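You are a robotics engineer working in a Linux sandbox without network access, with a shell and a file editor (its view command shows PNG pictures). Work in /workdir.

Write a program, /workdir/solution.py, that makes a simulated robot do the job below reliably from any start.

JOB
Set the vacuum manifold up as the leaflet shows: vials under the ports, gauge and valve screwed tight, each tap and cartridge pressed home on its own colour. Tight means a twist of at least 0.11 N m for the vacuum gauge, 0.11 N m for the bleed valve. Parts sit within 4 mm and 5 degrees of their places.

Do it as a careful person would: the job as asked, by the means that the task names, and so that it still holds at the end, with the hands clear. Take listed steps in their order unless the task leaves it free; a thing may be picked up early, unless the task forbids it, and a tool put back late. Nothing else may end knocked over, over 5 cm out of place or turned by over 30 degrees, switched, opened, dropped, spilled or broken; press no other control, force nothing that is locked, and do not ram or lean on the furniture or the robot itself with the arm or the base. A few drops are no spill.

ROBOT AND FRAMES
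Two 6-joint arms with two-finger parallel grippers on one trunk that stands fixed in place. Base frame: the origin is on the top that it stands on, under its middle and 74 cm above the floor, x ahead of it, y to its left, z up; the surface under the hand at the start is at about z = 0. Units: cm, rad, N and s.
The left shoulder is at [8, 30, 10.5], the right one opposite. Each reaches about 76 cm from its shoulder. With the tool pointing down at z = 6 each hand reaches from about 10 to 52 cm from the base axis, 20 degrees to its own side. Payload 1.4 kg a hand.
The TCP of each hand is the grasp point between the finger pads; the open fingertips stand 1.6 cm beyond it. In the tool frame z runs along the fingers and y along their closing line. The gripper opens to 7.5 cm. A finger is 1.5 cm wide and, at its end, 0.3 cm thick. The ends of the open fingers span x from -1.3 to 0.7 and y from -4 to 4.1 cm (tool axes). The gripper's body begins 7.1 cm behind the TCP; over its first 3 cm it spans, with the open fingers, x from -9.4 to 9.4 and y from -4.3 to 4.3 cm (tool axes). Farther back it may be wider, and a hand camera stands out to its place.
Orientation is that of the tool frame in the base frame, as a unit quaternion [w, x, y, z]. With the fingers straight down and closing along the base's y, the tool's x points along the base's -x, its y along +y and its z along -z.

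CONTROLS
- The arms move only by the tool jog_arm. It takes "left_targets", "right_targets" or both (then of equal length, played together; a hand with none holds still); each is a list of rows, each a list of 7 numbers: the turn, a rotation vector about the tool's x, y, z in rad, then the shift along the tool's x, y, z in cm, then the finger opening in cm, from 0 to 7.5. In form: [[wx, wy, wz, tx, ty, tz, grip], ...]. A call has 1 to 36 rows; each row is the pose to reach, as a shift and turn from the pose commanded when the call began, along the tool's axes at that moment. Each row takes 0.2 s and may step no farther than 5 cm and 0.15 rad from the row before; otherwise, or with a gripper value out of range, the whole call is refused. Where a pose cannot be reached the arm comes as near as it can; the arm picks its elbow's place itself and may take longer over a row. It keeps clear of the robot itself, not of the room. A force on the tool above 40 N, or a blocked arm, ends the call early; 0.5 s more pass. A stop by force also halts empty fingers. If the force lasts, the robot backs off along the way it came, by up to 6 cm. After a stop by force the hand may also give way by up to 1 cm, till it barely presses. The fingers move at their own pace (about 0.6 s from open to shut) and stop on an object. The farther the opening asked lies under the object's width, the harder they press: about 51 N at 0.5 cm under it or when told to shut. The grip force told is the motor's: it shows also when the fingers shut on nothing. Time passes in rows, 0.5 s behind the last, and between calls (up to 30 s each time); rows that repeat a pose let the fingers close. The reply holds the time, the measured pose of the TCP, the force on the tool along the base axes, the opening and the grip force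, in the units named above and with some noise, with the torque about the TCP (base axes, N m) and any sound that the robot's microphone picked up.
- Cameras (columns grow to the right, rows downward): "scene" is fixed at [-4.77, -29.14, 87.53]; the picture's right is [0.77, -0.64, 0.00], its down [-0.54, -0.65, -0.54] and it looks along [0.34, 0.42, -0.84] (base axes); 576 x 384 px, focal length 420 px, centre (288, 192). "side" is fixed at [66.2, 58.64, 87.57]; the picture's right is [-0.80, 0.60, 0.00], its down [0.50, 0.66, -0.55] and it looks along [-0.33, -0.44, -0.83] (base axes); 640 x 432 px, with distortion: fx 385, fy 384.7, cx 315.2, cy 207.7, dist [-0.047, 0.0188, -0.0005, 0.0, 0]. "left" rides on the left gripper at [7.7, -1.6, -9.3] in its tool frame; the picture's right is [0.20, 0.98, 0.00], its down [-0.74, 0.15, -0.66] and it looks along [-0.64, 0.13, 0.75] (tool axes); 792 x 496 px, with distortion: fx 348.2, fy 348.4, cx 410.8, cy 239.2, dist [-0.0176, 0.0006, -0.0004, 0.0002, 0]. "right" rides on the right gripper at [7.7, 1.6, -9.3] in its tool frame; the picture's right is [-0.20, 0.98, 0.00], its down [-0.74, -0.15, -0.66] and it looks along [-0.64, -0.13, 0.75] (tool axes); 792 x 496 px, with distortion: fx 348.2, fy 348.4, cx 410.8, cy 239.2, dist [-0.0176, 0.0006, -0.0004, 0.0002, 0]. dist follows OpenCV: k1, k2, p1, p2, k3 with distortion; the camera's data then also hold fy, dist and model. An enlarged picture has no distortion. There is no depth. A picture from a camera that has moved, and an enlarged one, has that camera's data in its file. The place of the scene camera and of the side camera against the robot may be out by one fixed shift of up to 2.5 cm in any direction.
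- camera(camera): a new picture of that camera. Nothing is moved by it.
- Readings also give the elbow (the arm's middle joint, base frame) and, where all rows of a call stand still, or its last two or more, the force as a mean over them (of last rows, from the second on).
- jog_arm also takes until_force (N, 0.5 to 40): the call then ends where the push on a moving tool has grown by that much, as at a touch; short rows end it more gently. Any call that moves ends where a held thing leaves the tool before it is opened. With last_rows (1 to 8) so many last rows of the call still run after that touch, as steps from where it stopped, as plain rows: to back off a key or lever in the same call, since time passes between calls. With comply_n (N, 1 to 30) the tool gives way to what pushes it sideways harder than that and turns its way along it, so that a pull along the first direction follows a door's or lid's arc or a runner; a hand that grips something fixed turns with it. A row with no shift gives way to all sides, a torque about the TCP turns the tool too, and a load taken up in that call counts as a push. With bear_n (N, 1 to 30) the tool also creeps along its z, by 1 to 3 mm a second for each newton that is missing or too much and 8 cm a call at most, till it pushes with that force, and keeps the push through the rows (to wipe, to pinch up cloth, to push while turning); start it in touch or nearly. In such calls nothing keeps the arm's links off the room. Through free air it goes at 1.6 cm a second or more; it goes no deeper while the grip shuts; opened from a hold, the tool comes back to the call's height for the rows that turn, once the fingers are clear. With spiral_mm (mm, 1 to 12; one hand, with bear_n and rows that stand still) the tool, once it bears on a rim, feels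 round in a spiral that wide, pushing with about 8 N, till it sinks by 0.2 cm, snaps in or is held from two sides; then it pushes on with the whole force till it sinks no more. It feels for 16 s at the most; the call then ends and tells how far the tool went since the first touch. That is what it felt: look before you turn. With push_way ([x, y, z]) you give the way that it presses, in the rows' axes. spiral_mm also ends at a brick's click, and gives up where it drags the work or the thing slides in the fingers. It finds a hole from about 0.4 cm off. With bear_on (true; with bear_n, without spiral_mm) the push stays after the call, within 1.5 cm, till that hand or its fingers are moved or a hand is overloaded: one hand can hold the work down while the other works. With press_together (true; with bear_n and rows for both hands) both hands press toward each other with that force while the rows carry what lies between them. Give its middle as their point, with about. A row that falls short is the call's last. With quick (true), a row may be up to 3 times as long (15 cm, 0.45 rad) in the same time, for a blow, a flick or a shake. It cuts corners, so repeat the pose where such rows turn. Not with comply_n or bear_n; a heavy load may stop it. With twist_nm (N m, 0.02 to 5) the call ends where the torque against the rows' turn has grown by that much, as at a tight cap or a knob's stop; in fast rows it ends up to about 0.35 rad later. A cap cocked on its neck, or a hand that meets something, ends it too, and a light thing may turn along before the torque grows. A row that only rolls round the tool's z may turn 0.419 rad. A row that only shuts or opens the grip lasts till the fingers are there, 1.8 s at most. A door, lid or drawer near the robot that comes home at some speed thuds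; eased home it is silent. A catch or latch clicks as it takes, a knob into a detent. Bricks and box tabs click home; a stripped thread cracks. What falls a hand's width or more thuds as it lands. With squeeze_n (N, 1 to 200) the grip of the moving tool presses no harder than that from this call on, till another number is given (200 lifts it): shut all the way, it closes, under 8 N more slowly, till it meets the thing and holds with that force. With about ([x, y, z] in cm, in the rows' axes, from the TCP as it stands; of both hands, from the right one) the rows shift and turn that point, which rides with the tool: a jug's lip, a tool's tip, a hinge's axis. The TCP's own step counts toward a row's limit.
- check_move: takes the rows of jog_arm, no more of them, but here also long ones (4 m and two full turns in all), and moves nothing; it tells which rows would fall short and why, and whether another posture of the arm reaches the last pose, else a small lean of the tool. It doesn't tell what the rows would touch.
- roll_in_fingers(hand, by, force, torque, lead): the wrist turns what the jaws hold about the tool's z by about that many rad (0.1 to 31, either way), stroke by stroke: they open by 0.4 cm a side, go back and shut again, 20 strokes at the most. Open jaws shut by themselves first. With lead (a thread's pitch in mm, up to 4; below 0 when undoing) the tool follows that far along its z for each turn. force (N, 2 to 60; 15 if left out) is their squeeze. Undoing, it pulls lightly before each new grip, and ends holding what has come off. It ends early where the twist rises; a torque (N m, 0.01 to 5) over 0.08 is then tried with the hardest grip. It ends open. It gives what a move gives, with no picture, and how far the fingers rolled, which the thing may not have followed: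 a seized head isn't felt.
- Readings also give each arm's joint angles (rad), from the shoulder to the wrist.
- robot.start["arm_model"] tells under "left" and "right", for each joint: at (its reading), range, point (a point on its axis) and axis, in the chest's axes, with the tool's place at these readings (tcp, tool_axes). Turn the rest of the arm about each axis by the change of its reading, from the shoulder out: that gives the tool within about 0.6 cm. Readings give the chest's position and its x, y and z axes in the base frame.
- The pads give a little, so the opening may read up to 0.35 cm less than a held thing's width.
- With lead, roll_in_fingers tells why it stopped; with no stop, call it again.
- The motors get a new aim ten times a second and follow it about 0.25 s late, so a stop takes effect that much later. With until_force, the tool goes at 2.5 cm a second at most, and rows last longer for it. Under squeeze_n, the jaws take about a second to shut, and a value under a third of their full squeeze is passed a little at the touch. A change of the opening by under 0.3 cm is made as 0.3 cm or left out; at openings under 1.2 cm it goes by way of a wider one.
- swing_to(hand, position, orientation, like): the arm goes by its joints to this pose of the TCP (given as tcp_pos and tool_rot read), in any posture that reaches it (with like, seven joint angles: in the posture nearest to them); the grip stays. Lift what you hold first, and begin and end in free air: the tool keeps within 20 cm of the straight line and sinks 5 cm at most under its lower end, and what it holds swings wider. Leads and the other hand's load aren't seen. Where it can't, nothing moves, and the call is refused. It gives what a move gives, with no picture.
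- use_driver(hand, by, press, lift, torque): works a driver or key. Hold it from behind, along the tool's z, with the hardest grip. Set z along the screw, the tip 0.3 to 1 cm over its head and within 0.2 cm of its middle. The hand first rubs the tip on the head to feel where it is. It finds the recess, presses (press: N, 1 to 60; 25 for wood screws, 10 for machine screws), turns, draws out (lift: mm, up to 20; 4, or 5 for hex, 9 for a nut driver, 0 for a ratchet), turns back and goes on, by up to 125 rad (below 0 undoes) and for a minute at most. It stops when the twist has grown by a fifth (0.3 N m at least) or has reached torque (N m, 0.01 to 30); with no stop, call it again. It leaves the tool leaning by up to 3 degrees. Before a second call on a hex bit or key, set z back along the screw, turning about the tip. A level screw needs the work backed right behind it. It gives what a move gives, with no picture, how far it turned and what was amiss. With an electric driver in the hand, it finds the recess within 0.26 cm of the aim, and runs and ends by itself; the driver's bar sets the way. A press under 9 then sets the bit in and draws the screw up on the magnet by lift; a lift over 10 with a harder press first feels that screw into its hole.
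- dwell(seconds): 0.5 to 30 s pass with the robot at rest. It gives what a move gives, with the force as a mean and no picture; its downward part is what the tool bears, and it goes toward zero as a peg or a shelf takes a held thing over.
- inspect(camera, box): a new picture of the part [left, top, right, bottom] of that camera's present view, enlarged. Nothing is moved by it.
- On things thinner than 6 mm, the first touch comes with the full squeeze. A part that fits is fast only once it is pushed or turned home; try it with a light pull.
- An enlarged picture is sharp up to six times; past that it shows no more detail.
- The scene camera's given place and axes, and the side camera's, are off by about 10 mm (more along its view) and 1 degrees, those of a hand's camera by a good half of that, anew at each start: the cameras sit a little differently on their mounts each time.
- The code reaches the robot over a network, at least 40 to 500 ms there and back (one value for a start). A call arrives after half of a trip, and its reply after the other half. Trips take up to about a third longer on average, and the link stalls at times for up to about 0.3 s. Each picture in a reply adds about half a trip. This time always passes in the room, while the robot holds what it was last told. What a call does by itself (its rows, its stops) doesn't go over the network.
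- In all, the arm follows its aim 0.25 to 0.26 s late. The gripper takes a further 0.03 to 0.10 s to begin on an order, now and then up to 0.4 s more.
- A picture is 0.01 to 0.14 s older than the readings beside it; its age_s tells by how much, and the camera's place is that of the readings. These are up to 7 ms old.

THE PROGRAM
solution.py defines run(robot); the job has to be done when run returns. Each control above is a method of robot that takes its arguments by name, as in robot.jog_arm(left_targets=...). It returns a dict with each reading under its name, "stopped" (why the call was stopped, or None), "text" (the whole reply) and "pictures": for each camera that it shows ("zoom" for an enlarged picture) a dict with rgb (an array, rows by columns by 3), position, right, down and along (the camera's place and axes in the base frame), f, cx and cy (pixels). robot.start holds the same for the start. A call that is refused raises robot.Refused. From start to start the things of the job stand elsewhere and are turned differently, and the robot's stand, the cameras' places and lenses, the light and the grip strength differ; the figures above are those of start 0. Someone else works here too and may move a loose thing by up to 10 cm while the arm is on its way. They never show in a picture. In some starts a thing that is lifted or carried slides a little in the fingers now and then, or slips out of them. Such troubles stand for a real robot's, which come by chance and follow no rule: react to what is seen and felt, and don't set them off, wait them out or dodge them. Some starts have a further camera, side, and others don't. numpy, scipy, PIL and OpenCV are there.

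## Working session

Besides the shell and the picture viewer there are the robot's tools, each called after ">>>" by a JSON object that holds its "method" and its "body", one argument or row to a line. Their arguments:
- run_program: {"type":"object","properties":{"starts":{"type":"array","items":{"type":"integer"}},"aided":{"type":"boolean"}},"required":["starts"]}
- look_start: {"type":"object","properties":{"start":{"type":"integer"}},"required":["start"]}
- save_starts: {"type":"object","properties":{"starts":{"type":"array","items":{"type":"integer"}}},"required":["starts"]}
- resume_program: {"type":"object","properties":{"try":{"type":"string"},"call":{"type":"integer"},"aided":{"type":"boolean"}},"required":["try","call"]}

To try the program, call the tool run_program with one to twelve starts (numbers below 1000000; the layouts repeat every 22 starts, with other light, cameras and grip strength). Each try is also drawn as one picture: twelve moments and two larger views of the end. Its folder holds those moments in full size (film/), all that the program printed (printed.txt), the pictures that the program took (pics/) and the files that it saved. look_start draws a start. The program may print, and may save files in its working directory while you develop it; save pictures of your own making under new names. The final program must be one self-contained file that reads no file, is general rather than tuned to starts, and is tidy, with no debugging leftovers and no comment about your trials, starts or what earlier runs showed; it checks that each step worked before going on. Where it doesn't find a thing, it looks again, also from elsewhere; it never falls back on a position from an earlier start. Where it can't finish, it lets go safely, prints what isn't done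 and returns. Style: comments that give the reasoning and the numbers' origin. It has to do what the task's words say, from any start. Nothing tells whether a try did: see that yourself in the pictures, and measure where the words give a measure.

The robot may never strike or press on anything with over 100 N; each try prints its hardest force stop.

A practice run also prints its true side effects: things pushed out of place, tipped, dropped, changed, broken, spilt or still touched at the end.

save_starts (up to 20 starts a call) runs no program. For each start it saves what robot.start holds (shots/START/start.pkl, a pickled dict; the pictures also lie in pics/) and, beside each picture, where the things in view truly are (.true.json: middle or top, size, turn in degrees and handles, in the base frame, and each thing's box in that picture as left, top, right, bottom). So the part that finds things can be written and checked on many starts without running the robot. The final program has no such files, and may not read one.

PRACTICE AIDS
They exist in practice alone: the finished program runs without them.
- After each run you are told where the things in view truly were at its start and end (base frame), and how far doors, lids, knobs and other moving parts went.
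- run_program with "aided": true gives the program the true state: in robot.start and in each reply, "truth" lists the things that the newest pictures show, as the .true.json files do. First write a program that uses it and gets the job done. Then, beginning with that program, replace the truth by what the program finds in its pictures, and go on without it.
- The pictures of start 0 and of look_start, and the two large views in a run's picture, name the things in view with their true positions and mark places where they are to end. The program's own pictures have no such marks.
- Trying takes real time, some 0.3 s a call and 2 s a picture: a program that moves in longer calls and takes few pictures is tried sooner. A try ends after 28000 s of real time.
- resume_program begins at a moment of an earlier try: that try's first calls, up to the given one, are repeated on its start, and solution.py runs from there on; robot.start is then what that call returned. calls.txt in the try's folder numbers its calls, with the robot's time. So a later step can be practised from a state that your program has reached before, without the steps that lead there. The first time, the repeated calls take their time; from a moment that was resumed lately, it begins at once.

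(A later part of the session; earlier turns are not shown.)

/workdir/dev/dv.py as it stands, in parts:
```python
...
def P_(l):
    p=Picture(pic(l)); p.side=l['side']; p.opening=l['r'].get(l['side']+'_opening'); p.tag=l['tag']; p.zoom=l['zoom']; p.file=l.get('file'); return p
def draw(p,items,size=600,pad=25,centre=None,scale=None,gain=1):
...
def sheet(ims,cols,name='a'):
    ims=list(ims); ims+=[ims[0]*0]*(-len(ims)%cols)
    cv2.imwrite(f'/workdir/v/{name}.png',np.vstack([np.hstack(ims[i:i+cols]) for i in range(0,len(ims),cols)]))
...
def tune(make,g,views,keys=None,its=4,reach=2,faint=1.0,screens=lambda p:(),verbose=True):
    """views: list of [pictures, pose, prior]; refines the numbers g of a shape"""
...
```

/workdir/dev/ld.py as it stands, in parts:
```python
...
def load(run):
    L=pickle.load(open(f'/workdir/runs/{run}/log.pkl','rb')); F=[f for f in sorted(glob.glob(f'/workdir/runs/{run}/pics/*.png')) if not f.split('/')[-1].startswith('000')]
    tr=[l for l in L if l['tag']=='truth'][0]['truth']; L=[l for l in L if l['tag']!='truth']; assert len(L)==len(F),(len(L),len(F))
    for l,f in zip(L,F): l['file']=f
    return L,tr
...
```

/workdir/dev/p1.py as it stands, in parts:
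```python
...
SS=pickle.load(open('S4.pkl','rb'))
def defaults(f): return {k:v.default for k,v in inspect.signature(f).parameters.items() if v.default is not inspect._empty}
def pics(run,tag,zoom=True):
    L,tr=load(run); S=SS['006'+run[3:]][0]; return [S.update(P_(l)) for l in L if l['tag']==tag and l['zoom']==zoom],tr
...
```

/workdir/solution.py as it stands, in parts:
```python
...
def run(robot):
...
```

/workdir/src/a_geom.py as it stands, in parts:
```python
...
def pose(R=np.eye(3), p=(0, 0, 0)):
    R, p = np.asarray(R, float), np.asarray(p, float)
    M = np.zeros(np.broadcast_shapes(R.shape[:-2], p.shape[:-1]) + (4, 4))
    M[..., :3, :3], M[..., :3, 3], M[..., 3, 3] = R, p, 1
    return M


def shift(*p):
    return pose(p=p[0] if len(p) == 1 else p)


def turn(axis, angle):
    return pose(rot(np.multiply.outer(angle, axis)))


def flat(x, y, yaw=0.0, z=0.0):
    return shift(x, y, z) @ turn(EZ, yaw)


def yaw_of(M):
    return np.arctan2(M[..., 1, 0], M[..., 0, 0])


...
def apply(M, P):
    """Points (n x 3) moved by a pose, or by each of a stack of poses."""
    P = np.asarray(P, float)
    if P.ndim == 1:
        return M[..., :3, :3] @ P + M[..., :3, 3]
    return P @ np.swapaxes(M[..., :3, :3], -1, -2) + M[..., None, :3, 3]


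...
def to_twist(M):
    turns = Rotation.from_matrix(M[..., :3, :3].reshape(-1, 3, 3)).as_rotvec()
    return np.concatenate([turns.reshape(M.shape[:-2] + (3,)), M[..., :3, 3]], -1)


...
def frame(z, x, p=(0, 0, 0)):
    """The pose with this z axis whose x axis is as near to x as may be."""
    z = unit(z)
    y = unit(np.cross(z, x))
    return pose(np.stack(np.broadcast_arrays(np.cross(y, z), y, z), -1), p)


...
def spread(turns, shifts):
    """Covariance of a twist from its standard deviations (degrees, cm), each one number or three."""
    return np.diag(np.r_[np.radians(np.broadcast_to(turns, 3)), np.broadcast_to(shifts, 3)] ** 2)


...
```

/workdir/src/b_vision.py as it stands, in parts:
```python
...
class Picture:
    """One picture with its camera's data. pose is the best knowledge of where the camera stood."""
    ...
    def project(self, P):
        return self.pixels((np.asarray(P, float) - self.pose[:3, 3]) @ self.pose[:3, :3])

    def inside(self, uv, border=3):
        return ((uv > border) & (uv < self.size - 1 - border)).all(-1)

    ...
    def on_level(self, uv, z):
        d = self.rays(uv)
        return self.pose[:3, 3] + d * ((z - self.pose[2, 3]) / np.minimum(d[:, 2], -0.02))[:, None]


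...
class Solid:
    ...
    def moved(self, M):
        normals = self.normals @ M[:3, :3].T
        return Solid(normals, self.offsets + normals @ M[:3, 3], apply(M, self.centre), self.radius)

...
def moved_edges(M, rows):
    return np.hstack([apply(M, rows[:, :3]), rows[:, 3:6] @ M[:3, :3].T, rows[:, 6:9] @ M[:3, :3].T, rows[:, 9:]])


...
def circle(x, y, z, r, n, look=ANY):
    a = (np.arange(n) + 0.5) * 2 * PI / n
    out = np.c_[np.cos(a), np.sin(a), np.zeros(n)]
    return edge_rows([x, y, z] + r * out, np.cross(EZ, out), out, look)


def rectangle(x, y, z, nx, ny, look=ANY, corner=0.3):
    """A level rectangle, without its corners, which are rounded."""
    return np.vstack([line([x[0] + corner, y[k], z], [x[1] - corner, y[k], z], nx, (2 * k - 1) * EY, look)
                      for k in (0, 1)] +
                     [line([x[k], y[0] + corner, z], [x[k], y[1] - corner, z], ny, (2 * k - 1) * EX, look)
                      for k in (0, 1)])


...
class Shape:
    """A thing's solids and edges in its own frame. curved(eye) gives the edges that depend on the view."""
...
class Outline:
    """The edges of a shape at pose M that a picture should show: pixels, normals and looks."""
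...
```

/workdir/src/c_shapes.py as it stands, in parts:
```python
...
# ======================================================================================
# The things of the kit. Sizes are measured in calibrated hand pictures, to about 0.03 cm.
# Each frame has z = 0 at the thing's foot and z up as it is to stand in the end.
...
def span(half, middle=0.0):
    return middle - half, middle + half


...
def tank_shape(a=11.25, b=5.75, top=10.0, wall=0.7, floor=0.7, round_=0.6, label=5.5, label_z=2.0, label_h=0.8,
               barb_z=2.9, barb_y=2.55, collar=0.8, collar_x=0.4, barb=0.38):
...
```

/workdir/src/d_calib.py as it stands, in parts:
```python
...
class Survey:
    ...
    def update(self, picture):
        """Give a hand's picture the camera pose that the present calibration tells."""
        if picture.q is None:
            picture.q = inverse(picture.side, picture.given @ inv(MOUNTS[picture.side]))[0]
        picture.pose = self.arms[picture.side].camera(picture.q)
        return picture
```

View /workdir/v/a.png

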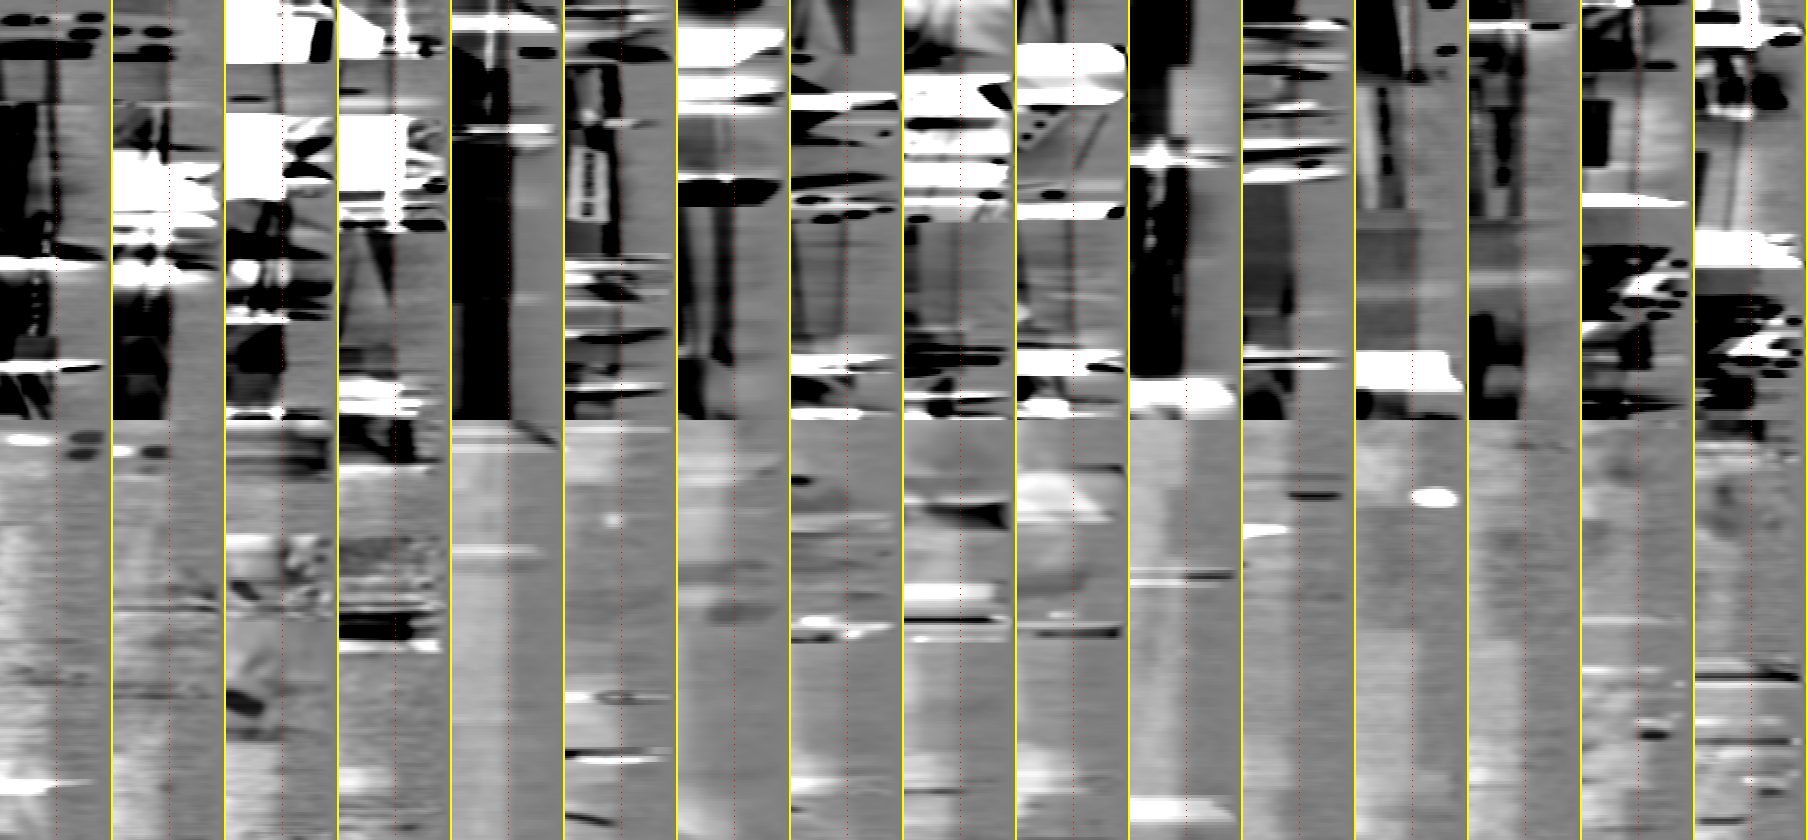

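```bash
cd /workdir/dev; rm -f ../v/*.png; cat > p7.py <<'E'
from p1 import *
ims=[]; g=defaults(tank_shape); g.update(a=11.2,b=5.7,top=9.95); V=[]
for run in('007_start0','007_start7','007_start10'):
    ps,tr=pics(run,'tank',False); t=tr['manifold tank']; M=flat(*t['centre'][:2],np.radians(t['yaw']))@shift(-1.3,0,0)
    for p in ps: p.fing=[s.moved(p.pose@inv(SS['006'+run[3:]][0].arms[p.side].mount)) for s in [box((-9,.8),(y*3.7,y*5.5) if y>0 else (y*5.5,y*3.7),(-9,1.3)) for y in(-1,1)]]
    f=fit(tank_shape(**g),M,ps,spread([.3,.3,3],[1,1,.1]),(14,12,10,8,6,4,3,2),lambda p:p.fing,.35)
    for p in ps:
        f1=fit(tank_shape(**g),f.pose,[p],spread(.2,.1),(4,3,2,2),lambda p:p.fing,.35); print(round(f1.score,2),to_twist(inv(f.pose)@f1.pose)*[57,57,57,1,1,1])
        V.append([[p],f1.pose,spread(.2,.1),f.pose])
g=tune(tank_shape,g,V,['a','b','top','round_'],4,3,.35,lambda p:p.fing)
W=[v for v in V if apply(inv(v[1]),v[0][0].pose[:3,3])[0]>13]; g=tune(tank_shape,g,W,['barb_z','barb_y','collar','collar_x','barb'],4,3,.6,lambda p:p.fing)
W=[v for v in V if apply(inv(v[1]),v[0][0].pose[:3,3])[1]<-8]; g=tune(tank_shape,g,W,['label','label_z','label_h'],4,3,.6,lambda p:p.fing)
sheet([draw(v[0][0],[(tank_shape(**g),v[1])],520) for v in V[2::2]][:6],3)
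E
python3 p7.py
```

```text
0.71 [-0.052  0.007 -0.085  0.051 -0.087  0.051]
0.65 [-0.053  0.008  0.071  0.043  0.017  0.079]
0.55 [ 0.004  0.055 -0.045 -0.015  0.013  0.   ]
0.54 [ 0.008 -0.021 -0.025 -0.009  0.02   0.005]
0.83 [-0.081 -0.023  0.173 -0.014 -0.058  0.166]
0.65 [-0.023  0.003 -0.089 -0.032 -0.028  0.069]
0.74 [ 0.022 -0.018 -0.     0.028  0.017  0.024]
0.59 [ 0.032 -0.099 -0.098 -0.217 -0.062 -0.049]
0.72 [0.034 0.035 0.012 0.065 0.059 0.052]
0.54 [ 0.092  0.069  0.095  0.043  0.002 -0.05 ]
0.64 [-0.102 -0.026 -0.128 -0.073 -0.014  0.052]
0.7 [ 0.041  0.039 -0.016  0.012 -0.039 -0.077]
0.74 [-0.017 -0.021 -0.004  0.119  0.088  0.151]
0.79 [ 0.02  -0.02   0.001  0.031 -0.012  0.083]
0.49 [ 0.022 -0.157  0.093 -0.057 -0.045 -0.063]
0.37 [-0.016  0.059 -0.03   0.083  0.079  0.039]
score [0.613 0.797 0.895] {'a': (11.216, 0.009), 'b': (5.725, 0.005), 'top': (9.943, 0.01), 'round_': (0.606, 0.022)}
score [0.692 0.769 0.833] {'barb_z': (2.903, 0.019), 'barb_y': (2.503, 0.011), 'collar': (0.775, 3.162), 'collar_x': (0.487, 0.025), 'barb': (0.404, 0.011)}
score [0.548 0.809 0.839] {'label': (5.526, 0.022), 'label_z': (1.948, 0.02), 'label_h': (0.665, 0.018)}
```

View /workdir/v/a.png

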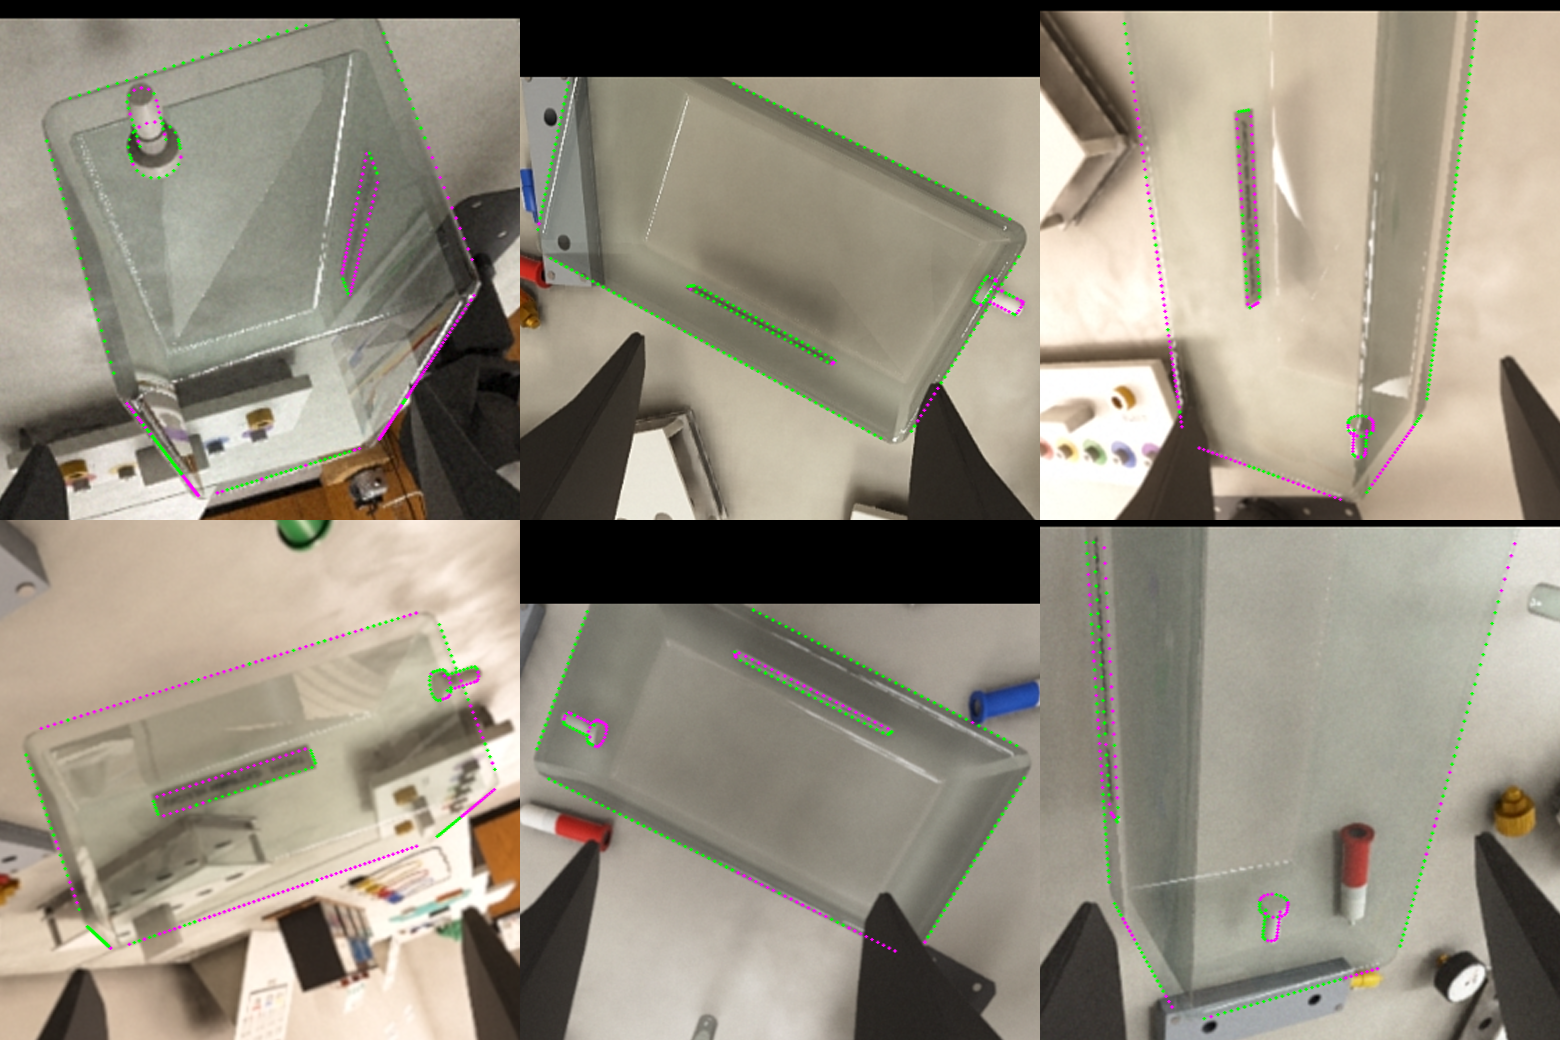

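```bash
cd /workdir/dev; rm -f ../v/*.png
cat > p9.py <<'E'
from p1 import *
ims=[]
for r in RUNS:
    S,marks,_=SS[r]; L,tr=load(r); B=marks['b'].pose; c=apply(B,[21,25,10]); C=[]
    for l in L:
        if l['zoom'] or l['side'] not in SIDES: continue
        p=Picture(dict(l['pic'],rgb=np.zeros((496,792,3),np.uint8)),1); p.side=l['side']; S.update(p)
        u=p.project(apply(B,[[17,4,0],[17,46,0],[24,4,22],[24,46,22]])); C.append((p.inside(u).sum()+(u[:,1]<330).sum()*.5,l))
    C.sort(key=lambda c:-c[0]); p=S.update(P_(C[0][1])); im=p.rgb[...,::-1].copy(); ims.append(im); print(r,B[:3,3],np.degrees(yaw_of(B)),C[0][0])
    for x in(16,):
        for y in range(0,50,5): cv2.circle(im,tuple(p.project(apply(B,[x,y,0])).astype(int).tolist()),2,(0,0,255),-1)
sheet(ims,2)
E
python3 p9.py
```

```text
006_start0 [39.988 -7.403  0.   ] -0.3866939876007267 6.0
006_start2 [ 39.012 -36.811   0.   ] -0.14077838130247083 6.0
006_start7 [ 39.238 -16.388   0.   ] 0.8920963902889222 5.5
006_start10 [40.133 -6.291  0.   ] 1.2421771331226146 6.0
006_start13 [ 39.495 -17.033   0.   ] 0.1112333868391445 5.5
006_start19 [ 38.739 -37.505   0.   ] -0.6934578966434461 5.5
```

View /workdir/v/a.png

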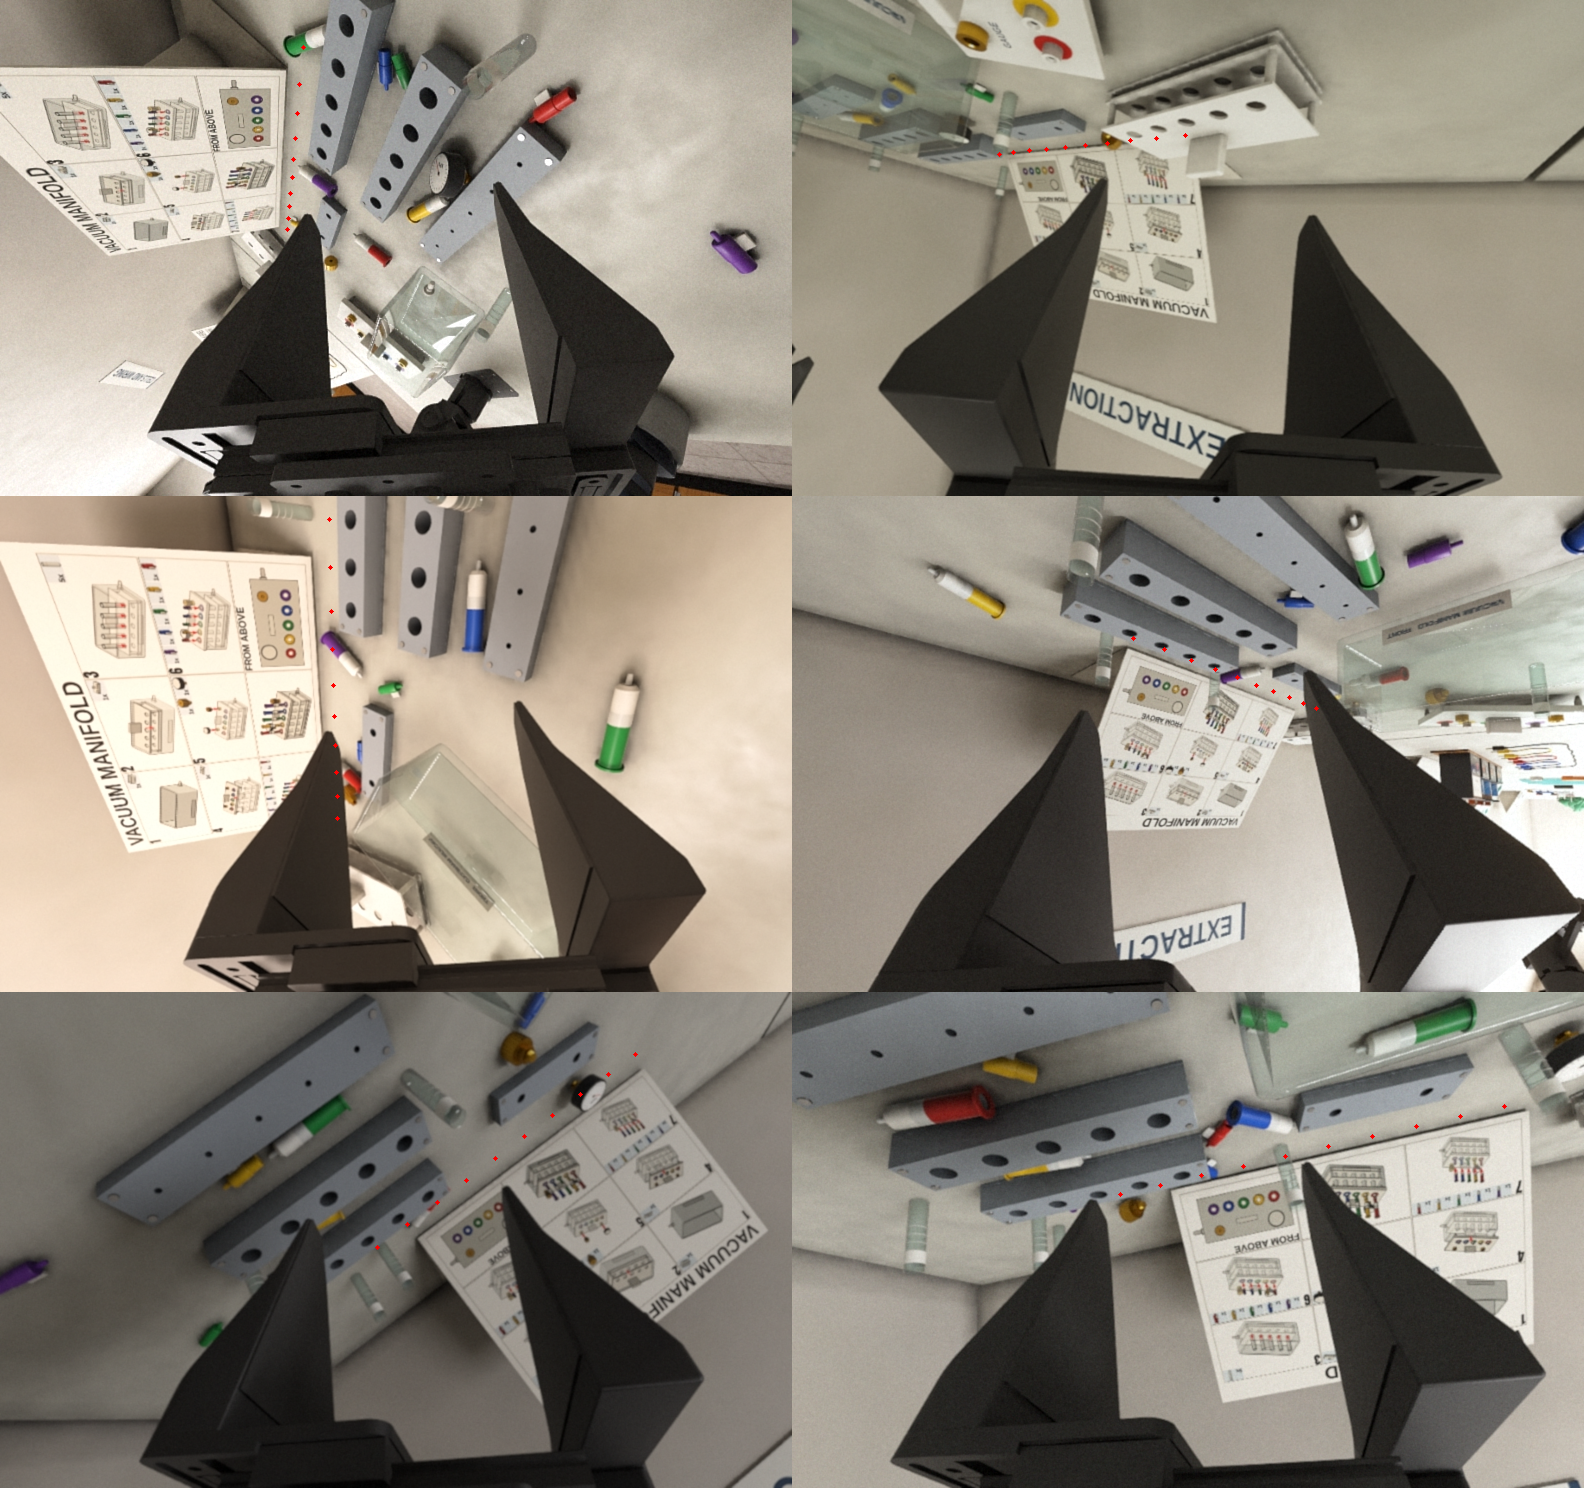

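```bash
cd /workdir/dev; rm -f ../v/*.png; cat > p10.py <<'E'
from p1 import *
from scipy.optimize import least_squares
def get(r):
    S,marks,_=SS[r]; L,tr=load(r); B=marks['b'].pose; C=[]
    for l in L:
        if l['zoom'] or l['side'] not in SIDES: continue
        p=Picture(dict(l['pic'],rgb=np.zeros((496,792,3),np.uint8)),1); p.side=l['side']; S.update(p)
        u=p.project(apply(B,[[17,4,0],[17,46,0],[24,4,22],[24,46,22]])); C.append((p.inside(u).sum()+(u[:,1]<330).sum()*.5,l))
    C.sort(key=lambda c:-c[0]); return [S.update(P_(c[1])) for c in C[:1]],B
pts={'006_start0':[((286,69),(-1,0)),((106,256),(1,1))],'006_start2':[((424,322),(1,1))],'006_start7':[((312,61),(-1,0)),((128,356),(1,1))],'006_start10':[((334,150),(-1,0)),((446,332),(1,1))],'006_start13':[((419,246),(-1,0)),((641,77),(1,0)),((768,237),(1,1))],'006_start19':[((379,198),(-1,0)),((736,118),(1,0)),((430,410),(-1,1))]}
D={r:get(r) for r in pts}
def res(x):
    o=[]
    for i,(r,P) in enumerate(pts.items()):
        ps,B=D[r]; M=B@flat(*(x[3:6]+x[6+3*i:9+3*i]))
        for uv,(s,t) in P: o+=list(ps[0].project(apply(M,[t*x[1]*np.sin(x[2]),s*x[0]/2,t*x[1]*np.cos(x[2])+.2]))-uv)
    return np.r_[o,(x[6:].reshape(-1,3)*[.7,.7,30]).ravel()]
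x=least_squares(res,np.r_[42,36,.3,17,25,0,np.zeros(18)]).x; print(x[:6],x[6:].reshape(-1,3),res(x)[:26])
def leaf(w=21,h=36,lean=.3): return Shape([],[moved_edges(turn(EY,lean)@frame(-EX,-EY),rectangle(span(w),(0.2,h),0,40,30,LIGHT))])
V=[]; g=dict(w=x[0]/2,h=x[1],lean=x[2])
for i,r in enumerate(RUNS):
    S,marks,_=SS[r]; L,tr=load(r); B=marks['b'].pose; M=B@flat(*(x[3:6]+x[6+3*i:9+3*i])); ps=[]
    for l in L[::2]:
        if l['zoom'] or l['side'] not in SIDES: continue
        p=Picture(dict(l['pic'],rgb=np.zeros((496,792,3),np.uint8)),1); p.side=l['side']; S.update(p); o=Outline(p,leaf(**g),M); ps.append(((o.uv[:,1]<200).sum(),l))
    ps.sort(key=lambda c:-c[0]); ps=[S.update(P_(l)) for n,l in ps[:5]]
    f=fit(leaf(**g),M,ps,spread([.1,.1,3],[1.5,1.5,.05]),(14,12,8,6,4,3)); V.append([ps,f.pose,spread([.1,.1,3],[1.5,1.5,.05])])
g=tune(leaf,g,V,None,5,5)
for v,r in zip(V,RUNS): M=inv(SS[r][1]['b'].pose)@v[1]; print(r,M[:3,3],np.degrees(yaw_of(M)))
sheet([draw(v[0][0],[(leaf(**g),v[1])],500) for v in V],3)
import pickle
st=pickle.load(open('../shots/0/start.pkl','rb')); p=Picture(st['pictures']['scene']); print(p.on_level([[218,305],[190,300],[248,310],[218,280],[218,335]],2), p.on_level([[205,272]],6))
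E
python3 p10.py
```

```text
[42.575 30.286  0.504 18.732 25.157 -0.012] [[-0.119  0.534 -0.011]
 [-1.664 -0.71   0.014]
 [ 0.651  0.225  0.008]
 [ 0.78  -3.506 -0.03 ]
 [ 1.666  1.393  0.009]
 [-1.313  2.065  0.009]] [ 0.025 -0.062  0.663 -0.638  0.214 -0.742  0.101 -0.056 -1.015  0.541  0.055  0.13   0.344 -1.396 -0.926  0.297  1.515  0.613  0.394  0.346 -0.08  -0.633 -1.066 -0.809
  0.902  0.161]
score [0.648 0.731 0.821] {'w': (21.175, 0.009), 'h': (30.318, 0.018), 'lean': (0.513, 0.001)}
006_start0 [18.057 25.233  0.111] -0.2705489002424432
006_start2 [15.215 25.919  0.251] -0.11117656458169461
006_start7 [18.925 25.123  0.206] 0.5673448418780437
006_start10 [18.408 21.517  0.309] -2.0671483923871894
006_start13 [19.417 26.398  0.216] -0.08140450494980049
006_start19 [16.791 27.018  0.207] -0.1729578187059347
[[ 1.161  0.792  2.   ]
 [-2.733  5.355  2.   ]
 [ 5.321 -3.973  2.   ]
 [ 4.214  5.264  2.   ]
 [-2.251 -4.207  2.   ]] [[2.705 6.776 6.   ]]
```

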